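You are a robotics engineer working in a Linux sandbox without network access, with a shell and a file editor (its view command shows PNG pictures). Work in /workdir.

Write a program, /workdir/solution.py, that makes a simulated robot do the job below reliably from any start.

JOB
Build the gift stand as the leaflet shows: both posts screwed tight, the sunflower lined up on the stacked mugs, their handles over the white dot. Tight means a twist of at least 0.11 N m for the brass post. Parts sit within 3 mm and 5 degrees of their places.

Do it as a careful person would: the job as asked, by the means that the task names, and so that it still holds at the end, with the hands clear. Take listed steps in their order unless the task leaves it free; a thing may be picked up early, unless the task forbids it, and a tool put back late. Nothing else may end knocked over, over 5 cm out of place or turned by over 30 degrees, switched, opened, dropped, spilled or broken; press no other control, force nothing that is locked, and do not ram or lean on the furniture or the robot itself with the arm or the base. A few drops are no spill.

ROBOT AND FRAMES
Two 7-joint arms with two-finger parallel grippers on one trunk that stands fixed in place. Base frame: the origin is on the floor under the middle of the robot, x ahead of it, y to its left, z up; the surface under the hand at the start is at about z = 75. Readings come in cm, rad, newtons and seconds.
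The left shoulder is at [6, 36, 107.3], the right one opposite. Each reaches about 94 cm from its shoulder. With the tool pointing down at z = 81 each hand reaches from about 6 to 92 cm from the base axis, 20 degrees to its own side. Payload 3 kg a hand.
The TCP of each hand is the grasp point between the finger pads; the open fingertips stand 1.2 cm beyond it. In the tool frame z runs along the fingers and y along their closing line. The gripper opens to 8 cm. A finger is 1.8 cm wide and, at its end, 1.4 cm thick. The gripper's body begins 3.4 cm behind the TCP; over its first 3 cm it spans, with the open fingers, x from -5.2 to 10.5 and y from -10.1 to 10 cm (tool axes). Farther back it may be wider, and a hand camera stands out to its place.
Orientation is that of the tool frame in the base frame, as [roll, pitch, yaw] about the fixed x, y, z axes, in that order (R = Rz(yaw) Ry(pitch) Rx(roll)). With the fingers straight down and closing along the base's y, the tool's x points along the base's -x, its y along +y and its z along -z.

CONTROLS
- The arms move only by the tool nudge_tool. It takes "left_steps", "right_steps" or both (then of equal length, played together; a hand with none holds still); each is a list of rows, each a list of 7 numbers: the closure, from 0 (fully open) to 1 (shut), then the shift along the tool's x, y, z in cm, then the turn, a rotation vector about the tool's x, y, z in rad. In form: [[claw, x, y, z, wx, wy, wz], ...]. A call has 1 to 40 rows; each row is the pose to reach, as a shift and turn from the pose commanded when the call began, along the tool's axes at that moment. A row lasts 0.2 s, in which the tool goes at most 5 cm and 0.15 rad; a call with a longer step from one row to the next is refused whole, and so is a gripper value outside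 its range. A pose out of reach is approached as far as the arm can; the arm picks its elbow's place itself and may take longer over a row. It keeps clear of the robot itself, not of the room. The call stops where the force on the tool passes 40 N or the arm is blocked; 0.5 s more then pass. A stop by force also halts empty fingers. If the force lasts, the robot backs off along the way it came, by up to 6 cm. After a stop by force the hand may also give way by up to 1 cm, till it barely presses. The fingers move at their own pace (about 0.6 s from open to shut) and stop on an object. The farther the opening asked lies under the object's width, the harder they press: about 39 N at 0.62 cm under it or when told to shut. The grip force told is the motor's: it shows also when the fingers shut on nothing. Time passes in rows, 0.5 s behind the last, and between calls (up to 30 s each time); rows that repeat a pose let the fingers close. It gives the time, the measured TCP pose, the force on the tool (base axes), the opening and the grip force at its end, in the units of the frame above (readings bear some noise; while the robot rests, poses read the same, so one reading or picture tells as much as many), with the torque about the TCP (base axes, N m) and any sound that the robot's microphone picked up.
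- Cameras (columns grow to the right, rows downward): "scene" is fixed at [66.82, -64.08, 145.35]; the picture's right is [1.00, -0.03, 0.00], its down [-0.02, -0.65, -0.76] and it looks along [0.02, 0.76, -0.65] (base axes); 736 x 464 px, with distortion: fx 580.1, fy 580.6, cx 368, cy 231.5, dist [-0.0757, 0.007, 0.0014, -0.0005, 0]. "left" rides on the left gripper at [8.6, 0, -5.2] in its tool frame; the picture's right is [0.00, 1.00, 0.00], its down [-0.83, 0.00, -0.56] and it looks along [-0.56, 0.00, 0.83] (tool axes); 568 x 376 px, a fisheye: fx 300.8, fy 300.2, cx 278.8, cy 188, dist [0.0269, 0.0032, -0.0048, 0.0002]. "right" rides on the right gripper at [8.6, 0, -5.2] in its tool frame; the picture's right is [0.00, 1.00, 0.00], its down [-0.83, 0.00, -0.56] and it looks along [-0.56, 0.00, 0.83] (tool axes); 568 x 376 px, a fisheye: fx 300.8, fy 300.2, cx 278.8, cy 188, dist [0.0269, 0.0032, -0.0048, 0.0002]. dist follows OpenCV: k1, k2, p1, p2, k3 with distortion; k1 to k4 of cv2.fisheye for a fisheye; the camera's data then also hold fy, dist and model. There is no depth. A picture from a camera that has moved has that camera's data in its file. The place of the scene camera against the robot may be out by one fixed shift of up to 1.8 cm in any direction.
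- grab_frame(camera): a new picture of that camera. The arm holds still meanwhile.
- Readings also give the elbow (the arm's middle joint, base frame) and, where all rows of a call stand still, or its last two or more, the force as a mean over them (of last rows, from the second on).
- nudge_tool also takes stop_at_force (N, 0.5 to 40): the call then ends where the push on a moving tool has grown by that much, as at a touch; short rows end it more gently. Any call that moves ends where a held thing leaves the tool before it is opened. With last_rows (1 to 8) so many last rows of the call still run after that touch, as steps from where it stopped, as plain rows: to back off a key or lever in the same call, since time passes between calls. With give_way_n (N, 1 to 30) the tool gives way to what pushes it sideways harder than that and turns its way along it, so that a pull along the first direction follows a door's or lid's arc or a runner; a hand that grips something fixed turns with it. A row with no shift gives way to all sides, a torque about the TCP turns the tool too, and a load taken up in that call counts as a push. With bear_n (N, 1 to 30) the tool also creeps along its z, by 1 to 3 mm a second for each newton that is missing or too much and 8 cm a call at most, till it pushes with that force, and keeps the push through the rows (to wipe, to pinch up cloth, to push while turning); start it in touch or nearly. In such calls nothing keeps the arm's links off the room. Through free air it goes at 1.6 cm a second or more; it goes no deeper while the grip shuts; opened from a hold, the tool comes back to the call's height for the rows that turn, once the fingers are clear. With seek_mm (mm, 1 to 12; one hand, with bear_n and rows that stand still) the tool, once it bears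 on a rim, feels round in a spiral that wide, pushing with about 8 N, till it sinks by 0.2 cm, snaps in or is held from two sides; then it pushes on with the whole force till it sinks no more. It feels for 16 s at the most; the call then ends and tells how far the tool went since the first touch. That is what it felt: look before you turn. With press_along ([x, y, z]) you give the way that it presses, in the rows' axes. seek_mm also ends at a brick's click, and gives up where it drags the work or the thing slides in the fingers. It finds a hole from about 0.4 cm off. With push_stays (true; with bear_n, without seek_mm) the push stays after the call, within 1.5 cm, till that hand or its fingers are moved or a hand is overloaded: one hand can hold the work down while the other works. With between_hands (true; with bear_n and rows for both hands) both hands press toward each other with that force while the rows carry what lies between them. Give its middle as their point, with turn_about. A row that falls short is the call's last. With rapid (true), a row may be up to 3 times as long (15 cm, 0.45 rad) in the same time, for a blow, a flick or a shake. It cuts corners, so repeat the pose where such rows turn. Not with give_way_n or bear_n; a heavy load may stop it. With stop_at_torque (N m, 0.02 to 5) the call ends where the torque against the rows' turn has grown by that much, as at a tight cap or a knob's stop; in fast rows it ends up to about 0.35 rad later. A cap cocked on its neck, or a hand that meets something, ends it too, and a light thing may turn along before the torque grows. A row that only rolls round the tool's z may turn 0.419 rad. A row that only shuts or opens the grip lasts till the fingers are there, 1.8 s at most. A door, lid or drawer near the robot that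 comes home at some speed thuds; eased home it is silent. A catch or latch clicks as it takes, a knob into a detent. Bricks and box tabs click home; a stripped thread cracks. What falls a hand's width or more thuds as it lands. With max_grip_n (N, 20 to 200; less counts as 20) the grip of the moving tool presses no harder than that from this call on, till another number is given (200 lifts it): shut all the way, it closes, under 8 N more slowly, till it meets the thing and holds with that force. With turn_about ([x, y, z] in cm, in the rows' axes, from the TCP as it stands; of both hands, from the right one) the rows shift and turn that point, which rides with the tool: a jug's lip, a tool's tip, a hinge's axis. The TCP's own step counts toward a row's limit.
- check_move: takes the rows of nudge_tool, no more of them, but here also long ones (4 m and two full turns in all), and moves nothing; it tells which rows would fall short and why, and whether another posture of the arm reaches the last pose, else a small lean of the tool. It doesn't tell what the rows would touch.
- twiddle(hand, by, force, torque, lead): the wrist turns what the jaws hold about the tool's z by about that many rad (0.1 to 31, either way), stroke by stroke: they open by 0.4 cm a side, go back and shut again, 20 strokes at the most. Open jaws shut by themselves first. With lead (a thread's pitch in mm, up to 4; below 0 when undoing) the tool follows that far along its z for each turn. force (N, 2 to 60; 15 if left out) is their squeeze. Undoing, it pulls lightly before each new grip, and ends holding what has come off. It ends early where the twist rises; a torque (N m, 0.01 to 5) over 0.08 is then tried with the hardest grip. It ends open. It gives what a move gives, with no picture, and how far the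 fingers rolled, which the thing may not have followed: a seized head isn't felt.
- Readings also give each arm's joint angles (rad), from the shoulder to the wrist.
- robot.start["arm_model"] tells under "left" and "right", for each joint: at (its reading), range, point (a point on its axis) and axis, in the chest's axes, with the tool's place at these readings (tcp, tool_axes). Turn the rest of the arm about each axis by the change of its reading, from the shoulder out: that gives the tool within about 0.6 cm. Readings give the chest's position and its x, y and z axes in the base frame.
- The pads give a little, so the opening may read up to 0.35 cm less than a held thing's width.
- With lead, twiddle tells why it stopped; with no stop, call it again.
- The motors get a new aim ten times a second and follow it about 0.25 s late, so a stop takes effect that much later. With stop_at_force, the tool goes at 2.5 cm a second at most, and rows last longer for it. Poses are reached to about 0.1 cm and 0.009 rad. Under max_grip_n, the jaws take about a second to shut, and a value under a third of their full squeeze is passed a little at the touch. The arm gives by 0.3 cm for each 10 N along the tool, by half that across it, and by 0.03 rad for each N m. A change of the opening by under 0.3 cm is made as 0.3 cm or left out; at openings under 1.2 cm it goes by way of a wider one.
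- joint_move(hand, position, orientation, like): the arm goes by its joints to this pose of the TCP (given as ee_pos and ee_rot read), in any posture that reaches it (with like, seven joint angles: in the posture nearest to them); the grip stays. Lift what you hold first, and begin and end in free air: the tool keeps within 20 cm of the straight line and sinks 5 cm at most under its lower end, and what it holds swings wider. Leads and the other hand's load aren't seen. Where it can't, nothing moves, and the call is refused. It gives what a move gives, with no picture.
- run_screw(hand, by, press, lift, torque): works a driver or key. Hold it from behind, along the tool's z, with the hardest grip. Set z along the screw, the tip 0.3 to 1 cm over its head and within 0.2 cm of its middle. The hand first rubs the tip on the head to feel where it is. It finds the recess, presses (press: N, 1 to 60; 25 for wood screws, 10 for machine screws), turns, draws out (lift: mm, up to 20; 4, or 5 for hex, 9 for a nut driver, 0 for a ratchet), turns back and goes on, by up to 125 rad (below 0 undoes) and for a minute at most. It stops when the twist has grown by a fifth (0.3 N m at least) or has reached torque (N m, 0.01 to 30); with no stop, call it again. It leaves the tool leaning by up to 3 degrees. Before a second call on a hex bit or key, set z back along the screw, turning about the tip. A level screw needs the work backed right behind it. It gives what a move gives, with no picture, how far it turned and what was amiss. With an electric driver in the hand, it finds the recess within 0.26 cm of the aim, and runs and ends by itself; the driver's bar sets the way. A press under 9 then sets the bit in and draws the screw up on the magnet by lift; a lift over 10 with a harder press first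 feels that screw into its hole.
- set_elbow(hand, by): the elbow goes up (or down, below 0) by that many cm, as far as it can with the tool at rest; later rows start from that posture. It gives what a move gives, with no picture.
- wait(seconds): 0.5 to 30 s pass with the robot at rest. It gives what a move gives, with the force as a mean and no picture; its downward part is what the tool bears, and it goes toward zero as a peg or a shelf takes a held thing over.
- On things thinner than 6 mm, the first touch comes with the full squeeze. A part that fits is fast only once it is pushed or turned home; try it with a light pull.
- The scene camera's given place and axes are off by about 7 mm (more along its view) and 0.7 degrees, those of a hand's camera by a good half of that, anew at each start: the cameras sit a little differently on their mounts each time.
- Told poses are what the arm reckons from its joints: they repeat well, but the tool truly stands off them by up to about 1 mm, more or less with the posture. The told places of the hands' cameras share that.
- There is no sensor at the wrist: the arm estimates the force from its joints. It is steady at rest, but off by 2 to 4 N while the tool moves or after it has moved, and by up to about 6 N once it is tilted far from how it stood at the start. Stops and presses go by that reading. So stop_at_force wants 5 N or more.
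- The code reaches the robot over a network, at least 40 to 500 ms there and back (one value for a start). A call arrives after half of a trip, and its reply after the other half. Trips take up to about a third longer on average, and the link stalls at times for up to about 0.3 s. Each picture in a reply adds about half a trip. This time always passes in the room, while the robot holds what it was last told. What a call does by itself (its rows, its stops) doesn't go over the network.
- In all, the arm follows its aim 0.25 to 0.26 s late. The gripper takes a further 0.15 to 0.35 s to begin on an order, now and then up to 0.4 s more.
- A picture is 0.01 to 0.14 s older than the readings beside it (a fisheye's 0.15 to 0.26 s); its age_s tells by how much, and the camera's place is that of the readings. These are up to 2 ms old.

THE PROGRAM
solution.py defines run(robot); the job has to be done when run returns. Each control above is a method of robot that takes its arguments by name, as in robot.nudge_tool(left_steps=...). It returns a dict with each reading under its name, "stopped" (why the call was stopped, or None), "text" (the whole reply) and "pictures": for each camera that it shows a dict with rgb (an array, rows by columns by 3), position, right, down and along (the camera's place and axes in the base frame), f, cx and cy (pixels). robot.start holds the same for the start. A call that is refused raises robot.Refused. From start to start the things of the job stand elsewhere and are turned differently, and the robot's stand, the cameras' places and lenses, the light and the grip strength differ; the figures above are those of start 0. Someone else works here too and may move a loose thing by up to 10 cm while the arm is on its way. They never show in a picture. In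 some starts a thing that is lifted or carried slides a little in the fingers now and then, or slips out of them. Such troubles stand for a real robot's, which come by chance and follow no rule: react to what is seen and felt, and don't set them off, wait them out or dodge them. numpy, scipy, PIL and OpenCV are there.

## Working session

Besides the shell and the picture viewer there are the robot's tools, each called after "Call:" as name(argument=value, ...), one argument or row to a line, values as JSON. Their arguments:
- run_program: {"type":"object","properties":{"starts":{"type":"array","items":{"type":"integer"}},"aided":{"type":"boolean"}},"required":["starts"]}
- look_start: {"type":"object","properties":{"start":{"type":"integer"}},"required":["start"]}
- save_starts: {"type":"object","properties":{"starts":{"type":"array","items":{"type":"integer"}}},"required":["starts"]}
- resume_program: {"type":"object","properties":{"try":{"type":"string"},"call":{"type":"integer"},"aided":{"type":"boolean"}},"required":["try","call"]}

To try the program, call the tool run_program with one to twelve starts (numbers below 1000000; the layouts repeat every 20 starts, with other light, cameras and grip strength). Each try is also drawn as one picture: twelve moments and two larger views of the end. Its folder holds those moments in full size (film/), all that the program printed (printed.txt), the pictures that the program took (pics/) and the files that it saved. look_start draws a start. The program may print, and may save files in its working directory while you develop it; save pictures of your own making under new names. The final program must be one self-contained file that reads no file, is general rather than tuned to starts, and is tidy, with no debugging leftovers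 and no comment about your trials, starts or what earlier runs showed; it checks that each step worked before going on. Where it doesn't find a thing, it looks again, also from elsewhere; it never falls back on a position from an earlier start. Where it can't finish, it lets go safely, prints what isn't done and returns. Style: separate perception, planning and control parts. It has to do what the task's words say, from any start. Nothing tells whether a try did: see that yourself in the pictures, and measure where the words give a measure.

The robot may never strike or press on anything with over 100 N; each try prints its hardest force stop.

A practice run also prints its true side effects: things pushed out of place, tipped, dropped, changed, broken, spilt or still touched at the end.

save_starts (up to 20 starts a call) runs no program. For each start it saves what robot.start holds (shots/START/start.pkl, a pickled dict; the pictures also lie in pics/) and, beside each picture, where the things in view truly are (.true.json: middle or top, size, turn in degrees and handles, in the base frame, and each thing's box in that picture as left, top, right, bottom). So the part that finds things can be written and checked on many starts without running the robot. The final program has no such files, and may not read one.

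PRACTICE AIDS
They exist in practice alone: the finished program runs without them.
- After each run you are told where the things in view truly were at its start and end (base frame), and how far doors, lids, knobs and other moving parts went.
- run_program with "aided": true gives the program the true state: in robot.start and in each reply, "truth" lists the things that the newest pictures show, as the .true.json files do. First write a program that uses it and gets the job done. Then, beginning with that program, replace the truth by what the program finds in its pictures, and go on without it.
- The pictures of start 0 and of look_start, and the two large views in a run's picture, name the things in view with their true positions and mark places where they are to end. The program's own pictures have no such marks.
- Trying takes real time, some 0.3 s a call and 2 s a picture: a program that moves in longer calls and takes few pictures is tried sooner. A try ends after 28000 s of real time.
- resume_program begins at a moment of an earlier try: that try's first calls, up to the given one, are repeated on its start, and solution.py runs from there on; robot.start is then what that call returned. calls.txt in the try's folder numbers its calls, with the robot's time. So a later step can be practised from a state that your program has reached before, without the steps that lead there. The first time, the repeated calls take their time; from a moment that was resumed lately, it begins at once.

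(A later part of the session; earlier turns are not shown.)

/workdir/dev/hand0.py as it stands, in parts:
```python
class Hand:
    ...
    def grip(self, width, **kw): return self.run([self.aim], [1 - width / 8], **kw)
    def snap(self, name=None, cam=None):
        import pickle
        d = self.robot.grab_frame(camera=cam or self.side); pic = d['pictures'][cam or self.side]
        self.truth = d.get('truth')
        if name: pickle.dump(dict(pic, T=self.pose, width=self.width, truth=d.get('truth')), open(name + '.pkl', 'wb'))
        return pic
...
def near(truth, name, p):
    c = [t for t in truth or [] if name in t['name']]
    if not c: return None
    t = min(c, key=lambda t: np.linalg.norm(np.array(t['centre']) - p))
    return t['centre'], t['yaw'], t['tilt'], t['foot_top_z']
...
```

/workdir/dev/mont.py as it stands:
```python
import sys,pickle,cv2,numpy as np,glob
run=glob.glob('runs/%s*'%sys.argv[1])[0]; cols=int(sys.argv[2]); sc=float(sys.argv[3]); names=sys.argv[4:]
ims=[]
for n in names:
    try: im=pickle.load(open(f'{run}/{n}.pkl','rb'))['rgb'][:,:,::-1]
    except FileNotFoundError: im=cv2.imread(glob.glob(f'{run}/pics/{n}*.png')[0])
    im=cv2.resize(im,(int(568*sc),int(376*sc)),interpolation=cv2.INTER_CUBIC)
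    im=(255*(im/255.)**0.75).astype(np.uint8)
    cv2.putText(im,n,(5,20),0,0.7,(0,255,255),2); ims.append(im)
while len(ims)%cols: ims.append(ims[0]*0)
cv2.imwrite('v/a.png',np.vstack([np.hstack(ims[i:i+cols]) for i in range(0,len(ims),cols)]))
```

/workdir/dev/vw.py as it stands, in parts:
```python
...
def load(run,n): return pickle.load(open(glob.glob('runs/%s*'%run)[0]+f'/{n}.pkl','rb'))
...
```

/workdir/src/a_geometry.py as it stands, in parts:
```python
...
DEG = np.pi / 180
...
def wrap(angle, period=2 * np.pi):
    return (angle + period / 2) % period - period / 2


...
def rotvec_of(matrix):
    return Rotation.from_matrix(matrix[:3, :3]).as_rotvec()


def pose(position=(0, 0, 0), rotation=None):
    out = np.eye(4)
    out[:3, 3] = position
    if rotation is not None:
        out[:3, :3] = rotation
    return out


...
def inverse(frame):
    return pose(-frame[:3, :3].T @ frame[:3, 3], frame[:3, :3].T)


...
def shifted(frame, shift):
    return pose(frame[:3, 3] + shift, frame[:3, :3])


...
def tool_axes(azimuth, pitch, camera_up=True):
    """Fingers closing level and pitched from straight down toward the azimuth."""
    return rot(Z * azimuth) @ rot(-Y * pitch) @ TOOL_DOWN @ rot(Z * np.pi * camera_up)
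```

View /workdir/start0/pics/000_scene.png

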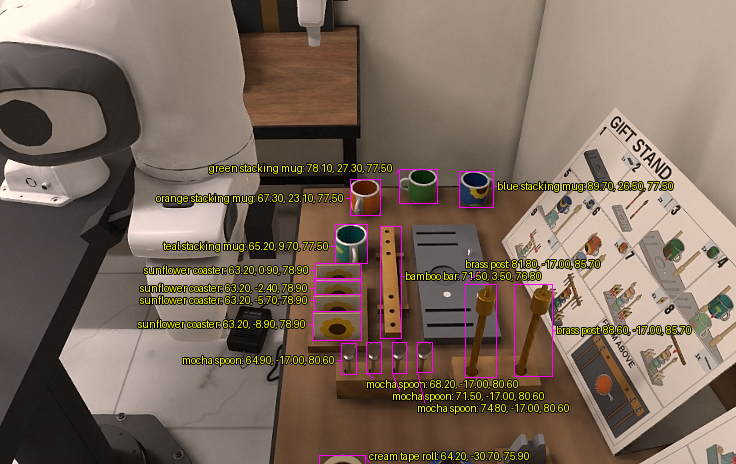

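View /workdir/runs/010_start0/film.png

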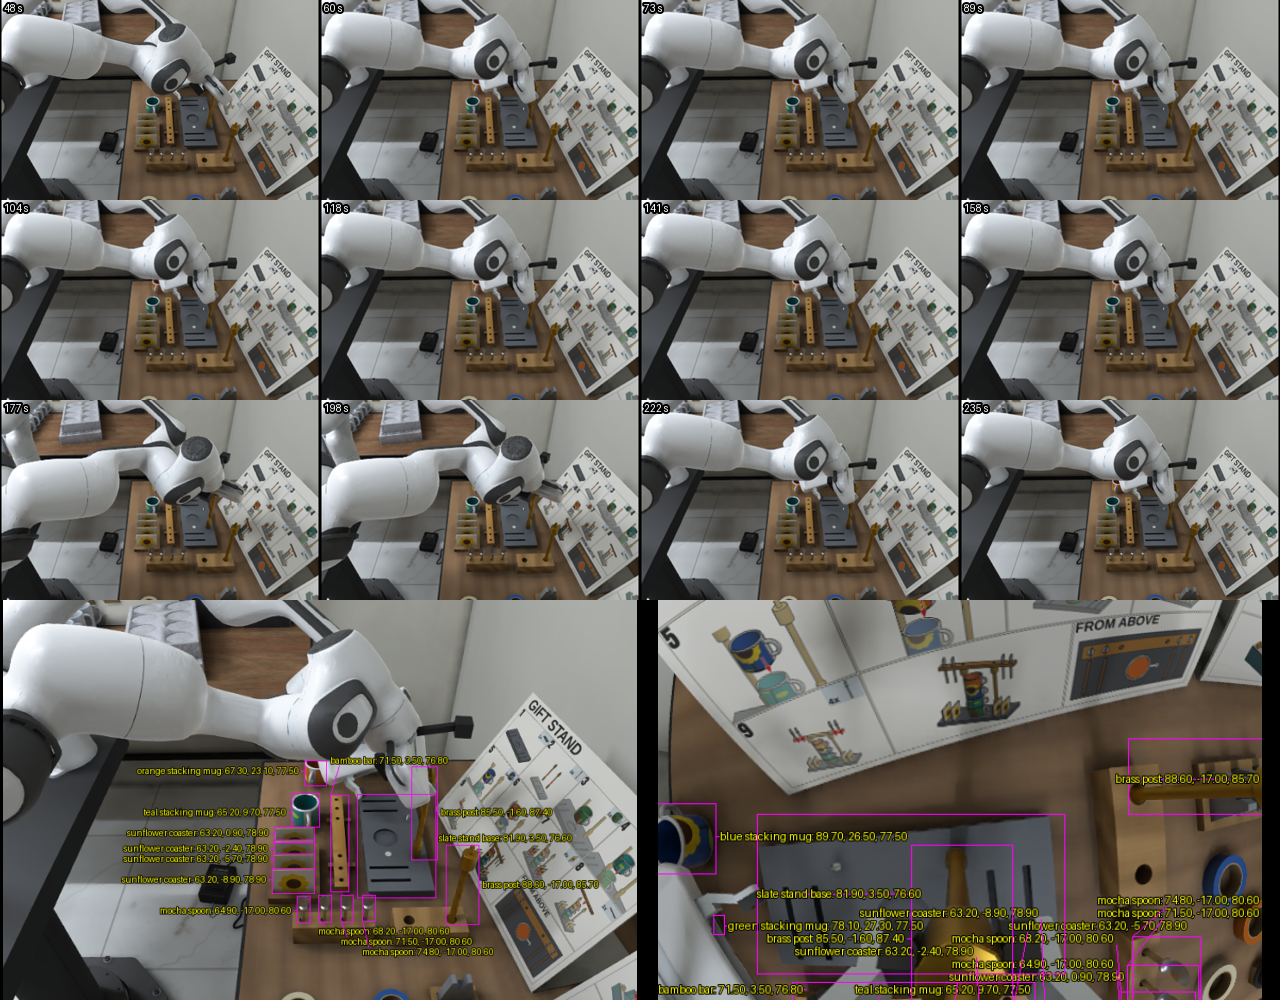

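```bash
cd /workdir && cat runs/010_start0/printed.txt | head -60 | cut -c1-200; cat shots/0/pics/000_scene.true.json 2>/dev/null | head -c 3000; ls shots/0 shots/0/pics
```

```text
0 Tz 0.1 yawerr 0.002 -112.0 77.2 [81.9, 3.5] -90.0 2.14
1 Tz -0.01 yawerr 0.000 -172.0 77.2 [81.9, 3.5] -90.0 2.14
2 Tz 0.1 yawerr -0.006 128.0 77.2 [81.9, 3.5] -90.0 2.14
3 Tz 0.09 yawerr -0.002 68.0 77.2 [81.9, 3.5] -90.0 2.14
4 Tz -0.03 yawerr 0.000 8.0 77.1 [81.9, 3.5] -90.0 2.14
5 Tz 0.03 yawerr -0.003 -52.0 77.1 [81.9, 3.5] -90.0 2.14
t0 0.05
(6, 0) Tz 0.06 yawerr -0.002 -62.0 77.1 [81.9, 3.5] -90.0 2.14
(6, 1) Tz -0.03 yawerr 0.001 -72.0 77.1 [81.9, 3.5] -90.0 2.14
(6, 2) Tz -0.08 yawerr 0.004 -82.0 77.1 [81.9, 3.5] -90.0 2.14
(6, 3) Tz -0.12 yawerr -0.005 -93.0 77.1 [81.9, 3.5] -90.0 2.14
(6, 4) Tz 0.08 yawerr -0.000 -102.0 77.1 [81.9, 3.5] -90.0 2.14
(6, 5) Tz -0.02 yawerr 0.001 -112.0 77.1 [81.9, 3.5] -90.0 2.14
t0 0.02
(7, 0) Tz -0.13 yawerr -0.003 -123.0 77.1 [81.9, 3.5] -90.0 2.14
(7, 1) Tz 0.05 yawerr -0.000 -132.0 77.1 [81.9, 3.5] -90.0 2.14
(7, 2) Tz 0.02 yawerr -0.001 -143.0 77.1 [81.9, 3.5] -90.0 2.14
(7, 3) Tz -0.06 yawerr 0.001 -152.0 77.1 [81.9, 3.5] -90.0 2.14
(7, 4) Tz 0.02 yawerr -0.002 -163.0 77.1 [81.9, 3.5] -90.0 2.14
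(7, 5) Tz 0.09 yawerr 0.000 -172.0 77.1 [81.9, 3.5] -90.0 2.14
t0 0.14
(8, 0) Tz 0.03 yawerr -0.003 178.0 77.1 [81.9, 3.5] -90.0 2.14
(8, 1) Tz 0.08 yawerr -0.001 168.0 77.1 [81.9, 3.5] -90.0 2.14
(8, 2) Tz 0.01 yawerr 0.000 158.0 77.1 [81.9, 3.5] -90.0 2.14
(8, 3) Tz -0.03 yawerr 0.001 148.0 77.1 [81.9, 3.5] -90.0 2.14
(8, 4) Tz 0.14 yawerr 0.002 138.0 77.1 [81.9, 3.5] -90.0 2.14
(8, 5) Tz 0.12 yawerr -0.003 128.0 77.1 [81.9, 3.5] -90.0 2.14
t0 -0.02
(9, 0) Tz 0.1 yawerr -0.000 118.0 77.1 [81.9, 3.5] -90.0 2.14
(9, 1) Tz 0.04 yawerr -0.001 108.0 77.1 [81.9, 3.5] -90.0 2.14
(9, 2) Tz 0.09 yawerr 0.001 98.0 77.1 [81.9, 3.5] -90.0 2.14
(9, 3) Tz -0.02 yawerr 0.003 88.0 77.1 [81.9, 3.5] -90.0 2.14
(9, 4) Tz 0.0 yawerr -0.004 78.0 77.1 [81.9, 3.5] -90.0 2.14
(9, 5) Tz 0.09 yawerr -0.001 68.0 77.1 [81.9, 3.5] -90.0 2.14
{"time_s": 0.0, "things": [{"name": "green stacking mug", "centre": [78.1, 27.3, 77.5], "size": [7.2, 5.5, 5.0], "yaw": 169.0, "tilt": 0, "foot_top_z": [75.0, 80.0], "box": [399, 169, 437, 203]}, {"name": "teal stacking mug", "centre": [65.2, 9.7, 77.5], "size": [7.2, 5.5, 5.0], "yaw": -80.0, "tilt": 0, "foot_top_z": [75.0, 80.0], "box": [335, 224, 367, 263]}, {"name": "blue stacking mug", "centre": [89.7, 26.5, 77.5], "size": [7.2, 5.5, 5.0], "yaw": 25.0, "tilt": 0, "foot_top_z": [75.0, 80.0], "box": [459, 171, 493, 207]}, {"name": "orange stacking mug", "centre": [67.3, 23.1, 77.5], "size": [7.2, 5.5, 5.0], "yaw": -113.0, "tilt": 0, "foot_top_z": [75.0, 80.0], "box": [350, 179, 380, 215]}, {"name": "bamboo bar", "centre": [71.5, 3.5, 76.8], "size": [24.4, 2.4, 1.2], "yaw": -90.0, "tilt": 0, "foot_top_z": [76.2, 77.4], "box": [380, 226, 401, 338]}, {"name": "sunflower coaster", "centre": [63.2, 0.9, 78.9], "size": [7.0, 7.0, 0.5], "yaw": 90.0, "tilt": 90, "foot_top_z":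 [75.4, 82.4], "box": [315, 263, 361, 281]}, {"name": "mocha spoon", "centre": [64.9, -17.0, 80.6], "size": [1.3, 1.9, 10.4], "yaw": -90.0, "tilt": 2, "foot_top_z": [75.4, 85.8], "box": [341, 343, 356, 374]}, {"name": "sunflower coaster", "centre": [63.2, -2.4, 78.9], "size": [7.0, 7.0, 0.5], "yaw": 90.0, "tilt": 90, "foot_top_z": [75.4, 82.4], "box": [314, 278, 361, 294]}, {"name": "mocha spoon", "centre": [68.2, -17.0, 80.6], "size": [1.3, 1.9, 10.4], "yaw": -90.0, "tilt": 2, "foot_top_z": [75.4, 85.8], "box": [366, 342, 381, 373]}, {"name": "sunflower coaster", "centre": [63.2, -5.7, 78.9], "size": [7.0, 7.0, 0.5], "yaw": 90.0, "tilt": 90, "foot_top_z": [75.4, 82.4], "box": [314, 294, 361, 311]}, {"name": "mocha spoon", "centre": [71.5, -17.0, 80.6], "size": [1.3, 1.9, 10.4], "yaw": -90.0, "tilt": 2, "foot_top_z": [75.4, 85.8], "box": [392, 342, 406, 373]}, {"name": "sunflower coaster", "centre": [63.2, -8.9, 78.9], "size": [7.0, 7.0, 0.5], "yaw": -90.0, "tilt": 90, "foot_top_z": [75.4, 82.4], "box": [312, 311, 361, 340]}, {"name": "mocha spoon", "centre": [74.8, -17.0, 80.6], "size": [1.3, 1.9, 10.4], "yaw": -90.0, "tilt": 2, "foot_top_z": [75.4, 85.8], "box": [417, 342, 432, 372]}, {"name": "brass post", "centre": [81.8, -17.0, 85.7], "size": [2.2, 2.2, 20.6], "yaw": -90.0, "tilt": 0, "foot_top_z": [75.4, 96.0], "box": [465, 284, 496, 377]}, {"name": "brass post", "centre": [88.6, -17.0, 85.7], "size": [2.2, 2.2, 20.6], "yaw": -90.0, "tilt": 0, "foot_top_z": [75.4, 96.0], "box": [514, 284, 552, 376]}, {"name": "cream tape roll", "centre": [64.2, -30.7, 75.9], "size": [5.8, 5.8, 1.9], "yaw": -90.0, "tilt": 0, "foot_top_z": [75.0, 76.9], "box": [319, 455, 365, 474]}]}shots/0:
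pics
start.pkl

shots/0/pics:
000_left.json
000_left.png
000_left.true.json
000_right.json
000_right.png
000_right.true.json
000_scene.json
000_scene.png
000_scene.true.json
```

```bash
cd /workdir && cat > dev/e1.py <<'EOF'
def run(robot):
    L, R = Hand(robot, 'left'), Hand(robot, 'right')
    A = lambda p, az, pi, up=True: pose(p, tool_axes(az * DEG, pi * DEG, up))
    def grasp(p, az, pi=35):
        T = A(p, az, pi); return shifted(T, -0.3 * T[:3, 2])
    R.closure = 1.0
    top = np.array([85.5, -1.5, 95.2])
    z = -.78
    R.aim = grasp(top + Z * z, -7)
    def arc(a, b, z0, z1, n=10): return [grasp(top + Z * (z0 + (z1 - z0) * i / n), a + (b - a) * i / n) for i in range(1, n + 1)]
    def tell(k):
        L.snap(); a, b = near(L.truth, 'post', [85, -1, 90]), near(L.truth, 'base', [85, -1, 90])
        print(k, 'Tz', R.torque[2], 'ye %.3f' % rotvec_of(R.pose @ inverse(R.aim))[2], a[1], a[3][0], b[0][:2], b[1], R.width)
        return a[1]
    last = None; stuck = 0
    for k in range(12):
        R.grip(3.4); R.run(arc(-7, 53, z, z, 8)); R.grip(0)
        for j in range(3):
            R.run(arc(53 - 20 * j, 33 - 20 * j, z, z, 4)); y = tell((k, j))
            if last is not None and abs(wrap((y - last + 20) * DEG)) > 4 * DEG: stuck += 1
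            last = y
        if stuck > 5: break
EOF
cat src/a_geometry.py dev/hand0.py dev/e1.py > solution.py
```

```text
(no output)
```

Call:
resume_program(
  try="010_start0",
  call=171,
  aided=true,
)

```text
start 0: the program ran to its end; ended at 284 s after 45 calls; force stops 0; side effects: stand post0 is still touched; picture: runs/011_start0/film.png
truly, at the start (base frame, cm): green stacking mug middle [78.1, 27.3, 77.5], turned 169.0 degrees; teal stacking mug middle [65.2, 9.7, 77.5], turned -80.0 degrees; blue stacking mug middle [89.7, 26.5, 77.5], turned 25.0 degrees; orange stacking mug middle [67.3, 23.1, 77.5], turned -113.0 degrees; bamboo bar middle [71.5, 3.5, 76.8], turned -90.0 degrees; sunflower coaster middle [63.2, 0.9, 78.9], turned 90.0 degrees; mocha spoon middle [64.9, -17.0, 80.6], turned -90.0 degrees; sunflower coaster middle [63.2, -2.4, 78.9], turned 90.0 degrees; mocha spoon middle [68.2, -17.0, 80.6], turned -90.0 degrees; sunflower coaster middle [63.2, -5.7, 78.9], turned 90.0 degrees; mocha spoon middle [71.5, -17.0, 80.6], turned -90.0 degrees; sunflower coaster middle [63.2, -8.9, 78.9], turned -90.0 degrees; mocha spoon middle [74.8, -17.0, 80.6], turned -90.0 degrees; brass post middle [81.8, -17.0, 85.7], turned -90.0 degrees; brass post middle [88.6, -17.0, 85.7], turned -90.0 degrees; cream tape roll middle [64.2, -30.7, 75.9], turned -90.0 degrees
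truly, at the end (base frame, cm): green stacking mug middle [78.1, 27.3, 77.5], turned 169.0 degrees; teal stacking mug middle [65.2, 9.7, 77.5], turned -80.0 degrees; blue stacking mug middle [89.7, 26.5, 77.5], turned 25.0 degrees; orange stacking mug middle [67.3, 23.1, 77.5], turned -113.0 degrees; bamboo bar middle [71.5, 3.5, 76.8], turned -90.0 degrees; sunflower coaster middle [63.2, 0.9, 78.9], turned 90.0 degrees; mocha spoon middle [64.9, -17.0, 80.6], turned -90.0 degrees; sunflower coaster middle [63.2, -2.4, 78.9], turned 90.0 degrees; mocha spoon middle [68.2, -17.0, 80.6], turned -90.0 degrees; sunflower coaster middle [63.2, -5.7, 78.9], turned 90.0 degrees; mocha spoon middle [71.5, -17.0, 80.6], turned -90.0 degrees; sunflower coaster middle [63.2, -8.9, 78.9], turned -90.0 degrees; mocha spoon middle [74.8, -17.0, 80.6], turned -90.0 degrees; brass post middle [85.5, -1.5, 87.3], turned -82.0 degrees; brass post middle [88.6, -17.0, 85.7], turned -90.0 degrees; slate stand base middle [81.9, 3.5, 76.6], turned -90.0 degrees
(0, 0) Tz 0.02 ye 0.004 48.0 77.1 [81.9, 3.5] -90.0 2.14
(0, 1) Tz 0.05 ye -0.005 27.0 77.0 [81.9, 3.5] -90.0 2.14
(0, 2) Tz -0.12 ye 0.001 8.0 77.0 [81.9, 3.5] -90.0 2.14
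(1, 0) Tz 0.01 ye 0.001 -13.0 77.0 [81.9, 3.5] -90.0 2.14
(1, 1) Tz 0.0 ye -0.003 -33.0 77.0 [81.9, 3.5] -90.0 2.14
(1, 2) Tz 0.03 ye -0.002 -53.0 77.0 [81.9, 3.5] -90.0 2.14
(2, 0) Tz 0.17 ye 0.004 -71.0 77.0 [81.9, 3.5] -90.0 2.14
(2, 1) Tz 0.56 ye 0.013 -82.0 77.0 [81.9, 3.5] -90.0 2.14
(2, 2) Tz 0.53 ye 0.014 -82.0 77.0 [81.9, 3.5] -90.0 2.14
(3, 0) Tz 0.39 ye 0.011 -82.0 77.0 [81.9, 3.5] -90.0 2.14
(3, 1) Tz 0.42 ye 0.013 -82.0 77.0 [81.9, 3.5] -90.0 2.14
(3, 2) Tz 0.41 ye 0.014 -82.0 77.0 [81.9, 3.5] -90.0 2.14
(4, 0) Tz 0.37 ye 0.014 -82.0 77.0 [81.9, 3.5] -90.0 2.14
(4, 1) Tz 0.52 ye 0.015 -82.0 77.0 [81.9, 3.5] -90.0 2.14
(4, 2) Tz 0.43 ye 0.016 -82.0 77.0 [81.9, 3.5] -90.0 2.14
```

```bash
cd /workdir
./py dev/mont.py 006 3 0.9 l0 l1 l2 l3 l4 l5 l6 l7 l8 l9 l10 l11; cp v/a.png v/b.png; ./py dev/mont.py 006 3 0.9 l12 l13 l14 r0 r1 r2 r3 r4 r5 g0 g2 g4
```

```text
(no output)
```

View /workdir/v/b.png

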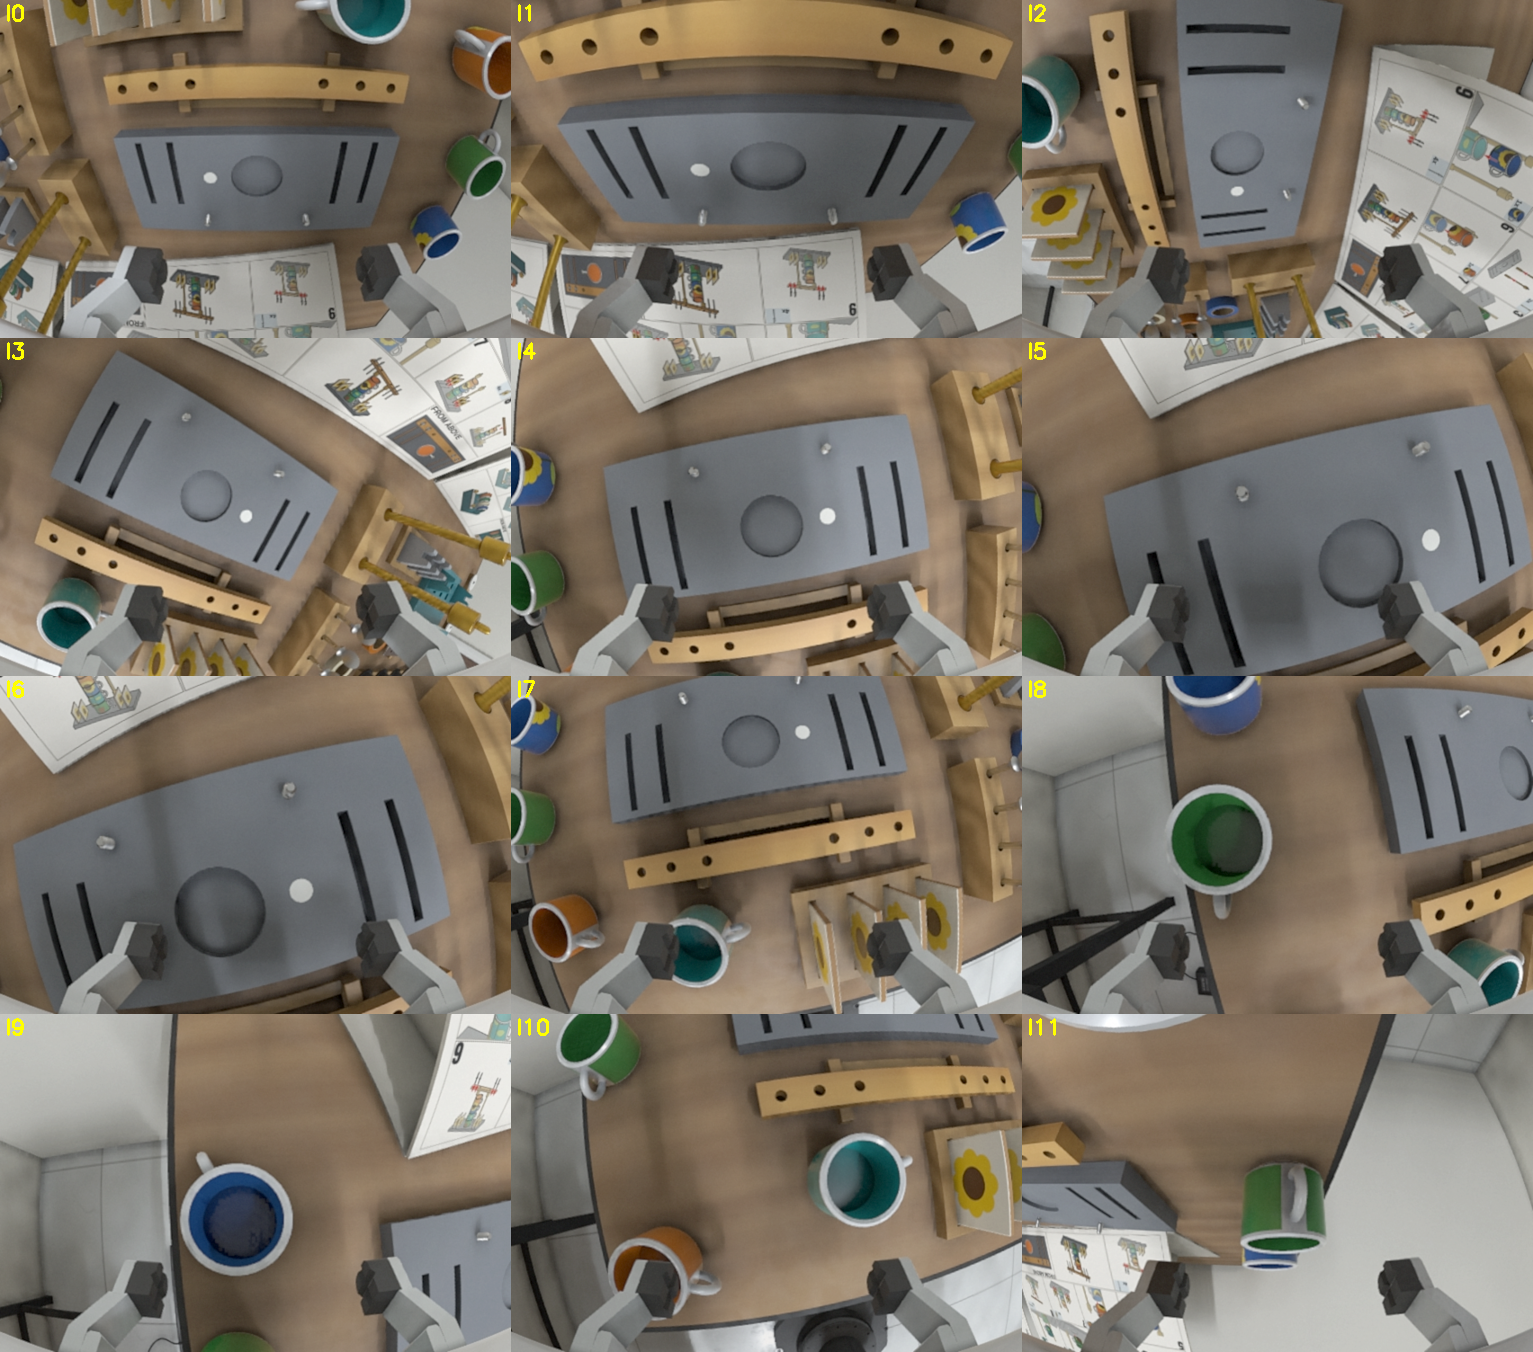

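View /workdir/v/a.png

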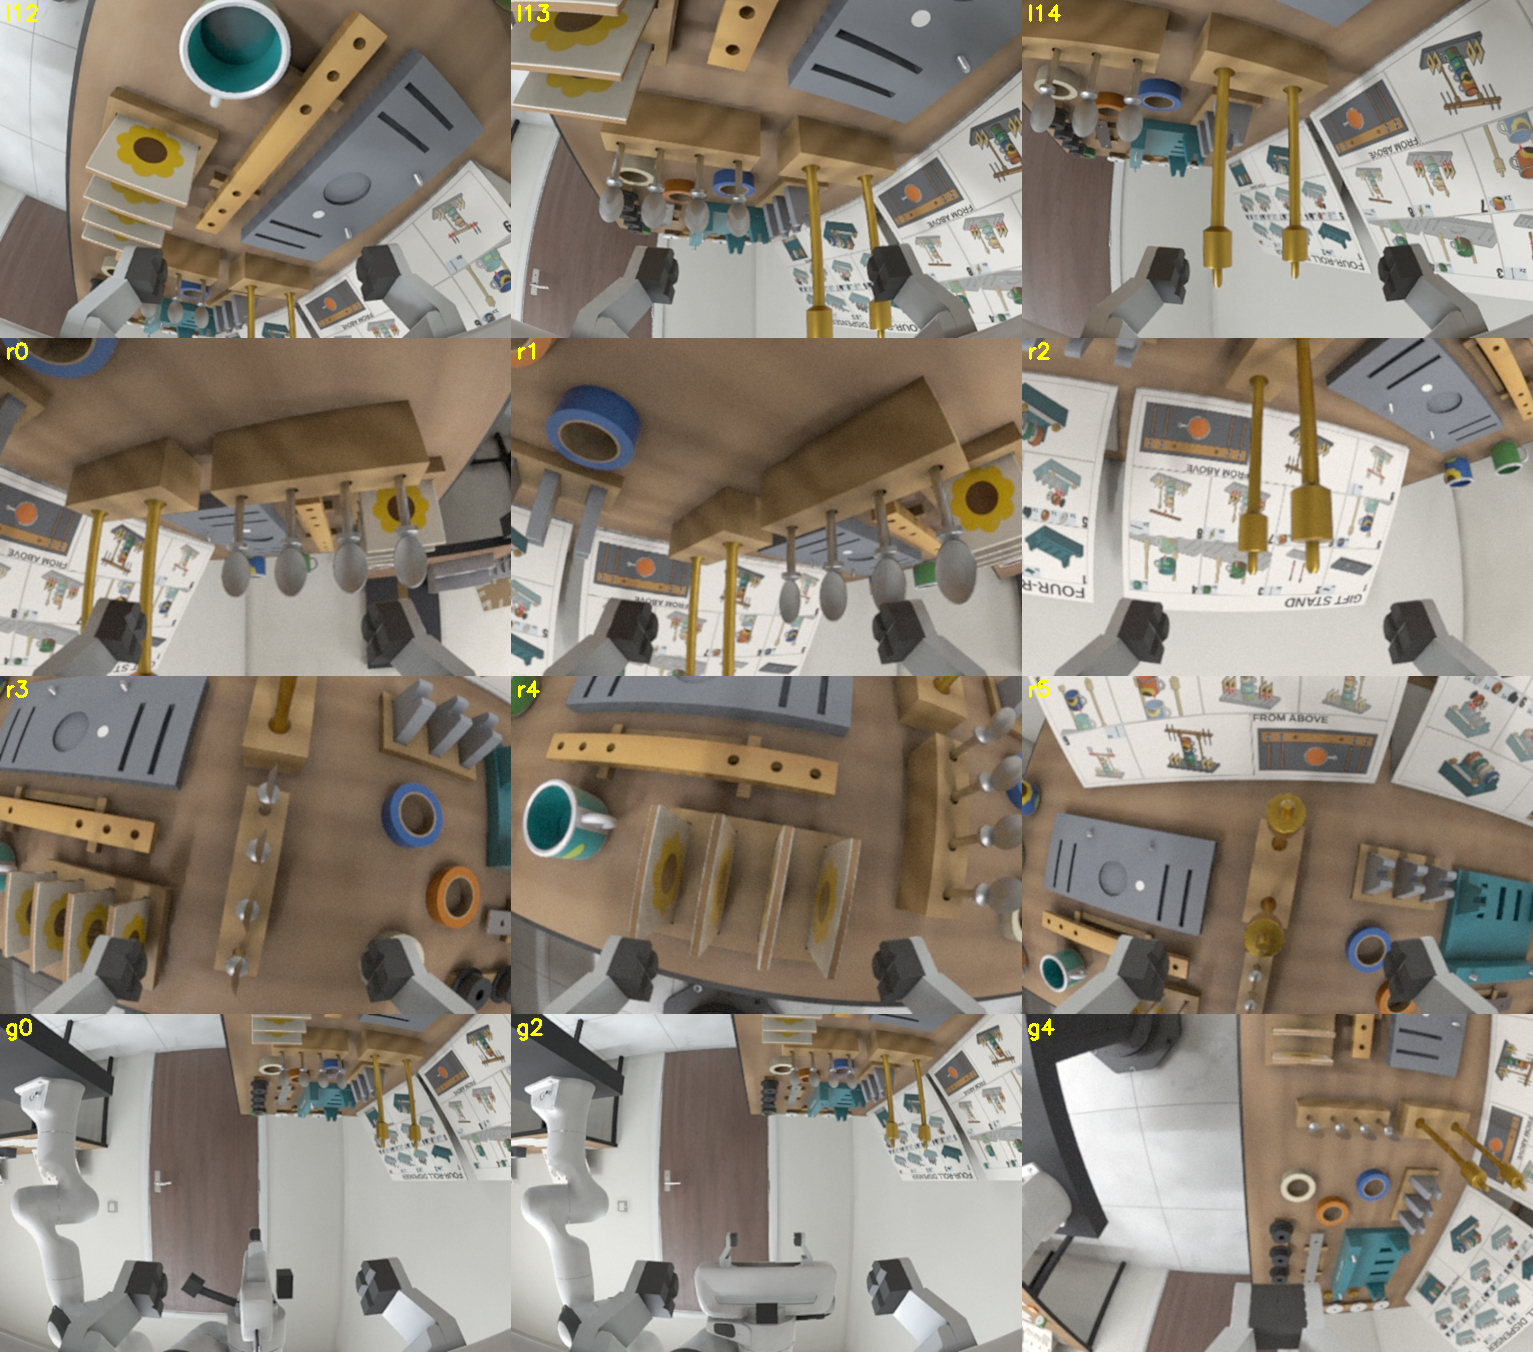

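```bash
cd /workdir && cat > /tmp/t.py <<'EOF'
import json,glob,numpy as np,cv2
ims=[]
for s in range(20):
    th={}
    for f in glob.glob(f'shots/{s}/pics/*.true.json'):
        for t in json.load(open(f))['things']:
            th[(t['name'],tuple(t['centre']))]=t
    out=[]
    for n in ['green st','teal st','blue st','orange st','bamboo','slate']:
        c=[t for t in th.values() if n in t['name']]
        if not c: out.append(n[:2]+' -'); continue
        t=c[0]; p=np.array(t['centre'][:2]); y=np.radians(t['yaw'])
        if 'st' == n[-2:]: p=p-0.85*np.array([np.cos(y),np.sin(y)])
        out.append('%s %.1f,%.1f@%d'%(n[:2],p[0],p[1],t['yaw']))
    po=[t['centre'][:2] for t in th.values() if 'brass post' in t['name']]
    print(s,' | '.join(out),po[:1])
    im=cv2.imread(f'shots/{s}/pics/000_scene.png')[110:464,220:700]
    im=cv2.resize(im,(384,283)); cv2.putText(im,str(s),(5,20),0,0.7,(0,255,255),2); ims.append(im)
cv2.imwrite('v/a.png',np.vstack([np.hstack(ims[i:i+5]) for i in range(0,20,5)]))
EOF
./py /tmp/t.py
```

```text
0 gr 78.9,27.1@169 | te 65.1,10.5@-80 | bl 88.9,26.1@25 | or 67.6,23.9@-113 | ba 71.5,3.5@-90 | sl - [[81.8, -17.0]]
1 gr 78.3,28.9@-113 | te 62.6,14.6@140 | bl 89.7,29.5@110 | or 67.1,26.3@91 | ba 75.2,-7.4@179 | sl - [[81.8, -12.0]]
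2 gr 75.5,26.3@-100 | te 65.3,9.8@-95 | bl 90.4,22.0@82 | or 62.1,21.6@-32 | ba 71.5,3.5@-90 | sl - [[81.8, -17.0]]
3 gr 76.7,22.2@163 | te 62.4,16.3@-158 | bl 93.2,27.6@-17 | or 64.7,24.9@178 | ba 71.5,3.5@-90 | sl - [[81.8, -17.0]]
4 gr 78.9,24.2@-42 | te 62.9,8.8@107 | bl 89.0,23.7@83 | or 61.1,25.7@-72 | ba 71.5,3.5@-90 | sl - [[81.8, -17.0]]
5 gr 75.5,22.4@-155 | te 59.1,8.2@14 | bl 91.7,24.1@165 | or 62.9,20.0@-67 | ba 71.5,3.5@-90 | sl - [[81.8, -17.0]]
6 gr 71.3,24.5@-54 | te 62.5,8.4@123 | bl 93.2,15.8@86 | or 59.2,21.5@44 | ba 71.5,3.2@-89 | sl - [[81.8, -17.0]]
7 gr 82.2,32.5@89 | te 63.4,22.9@-122 | bl 92.5,33.4@157 | or 68.0,33.8@-161 | ba 71.5,15.5@-91 | sl - [[81.8, -7.0]]
8 gr 77.0,31.4@-71 | te 61.8,16.4@-121 | bl 93.7,25.3@-96 | or 64.0,27.5@-152 | ba 71.1,8.3@-86 | sl - [[81.8, -12.0]]
9 gr 77.4,22.8@171 | te 62.9,14.8@0 | bl 94.1,24.7@-154 | or 64.7,23.9@24 | ba 71.5,3.5@-90 | sl - [[81.8, -17.0]]
10 gr 75.4,24.6@-55 | te 62.3,6.4@164 | bl 90.5,23.1@-108 | or 64.9,17.1@-9 | ba 77.5,-22.8@-171 | sl - [[81.8, -17.0]]
11 gr 77.2,35.1@-50 | te 64.6,21.1@115 | bl 94.4,34.7@-178 | or 64.0,33.6@-58 | ba 71.6,13.2@-93 | sl - [[81.8, -7.0]]
12 gr 72.0,27.6@-92 | te 64.7,17.7@-84 | bl 86.1,24.0@-166 | or 63.8,27.7@-83 | ba 71.7,1.9@-88 | sl - [[81.8, -17.0]]
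13 gr 81.0,29.0@-111 | te 59.5,14.4@42 | bl 91.0,27.1@33 | or 70.2,28.4@-77 | ba 71.5,8.5@-90 | sl - [[81.8, -12.0]]
14 gr 81.5,28.5@99 | te 60.0,13.8@-9 | bl 92.7,27.3@40 | or 69.4,30.0@-33 | ba 71.5,8.5@-90 | sl - [[81.8, -12.0]]
15 gr 77.1,24.0@-47 | te 64.4,13.8@-41 | bl 93.0,23.4@157 | or 60.1,27.1@60 | ba 70.1,-12.1@1 | sl - [[81.8, -17.0]]
16 gr 74.5,24.0@-52 | te 60.0,10.6@28 | bl 94.5,19.5@88 | or 70.1,13.7@-9 | ba 77.9,-22.6@172 | sl - [[81.8, -17.0]]
17 gr 74.6,24.4@7 | te 63.2,10.0@-179 | bl 86.1,24.8@2 | or 64.0,25.8@-11 | ba 71.5,3.5@-90 | sl - [[81.8, -17.0]]
18 gr 75.2,24.4@-46 | te 63.8,12.1@-88 | bl 89.8,24.4@-171 | or 64.2,21.0@-178 | ba 71.7,5.3@-86 | sl - [[81.8, -17.0]]
19 gr 70.5,23.0@-27 | te 60.7,9.2@54 | bl 93.6,17.7@-17 | or 60.3,21.5@147 | ba 71.0,1.6@-83 | sl - [[81.8, -17.0]]
```

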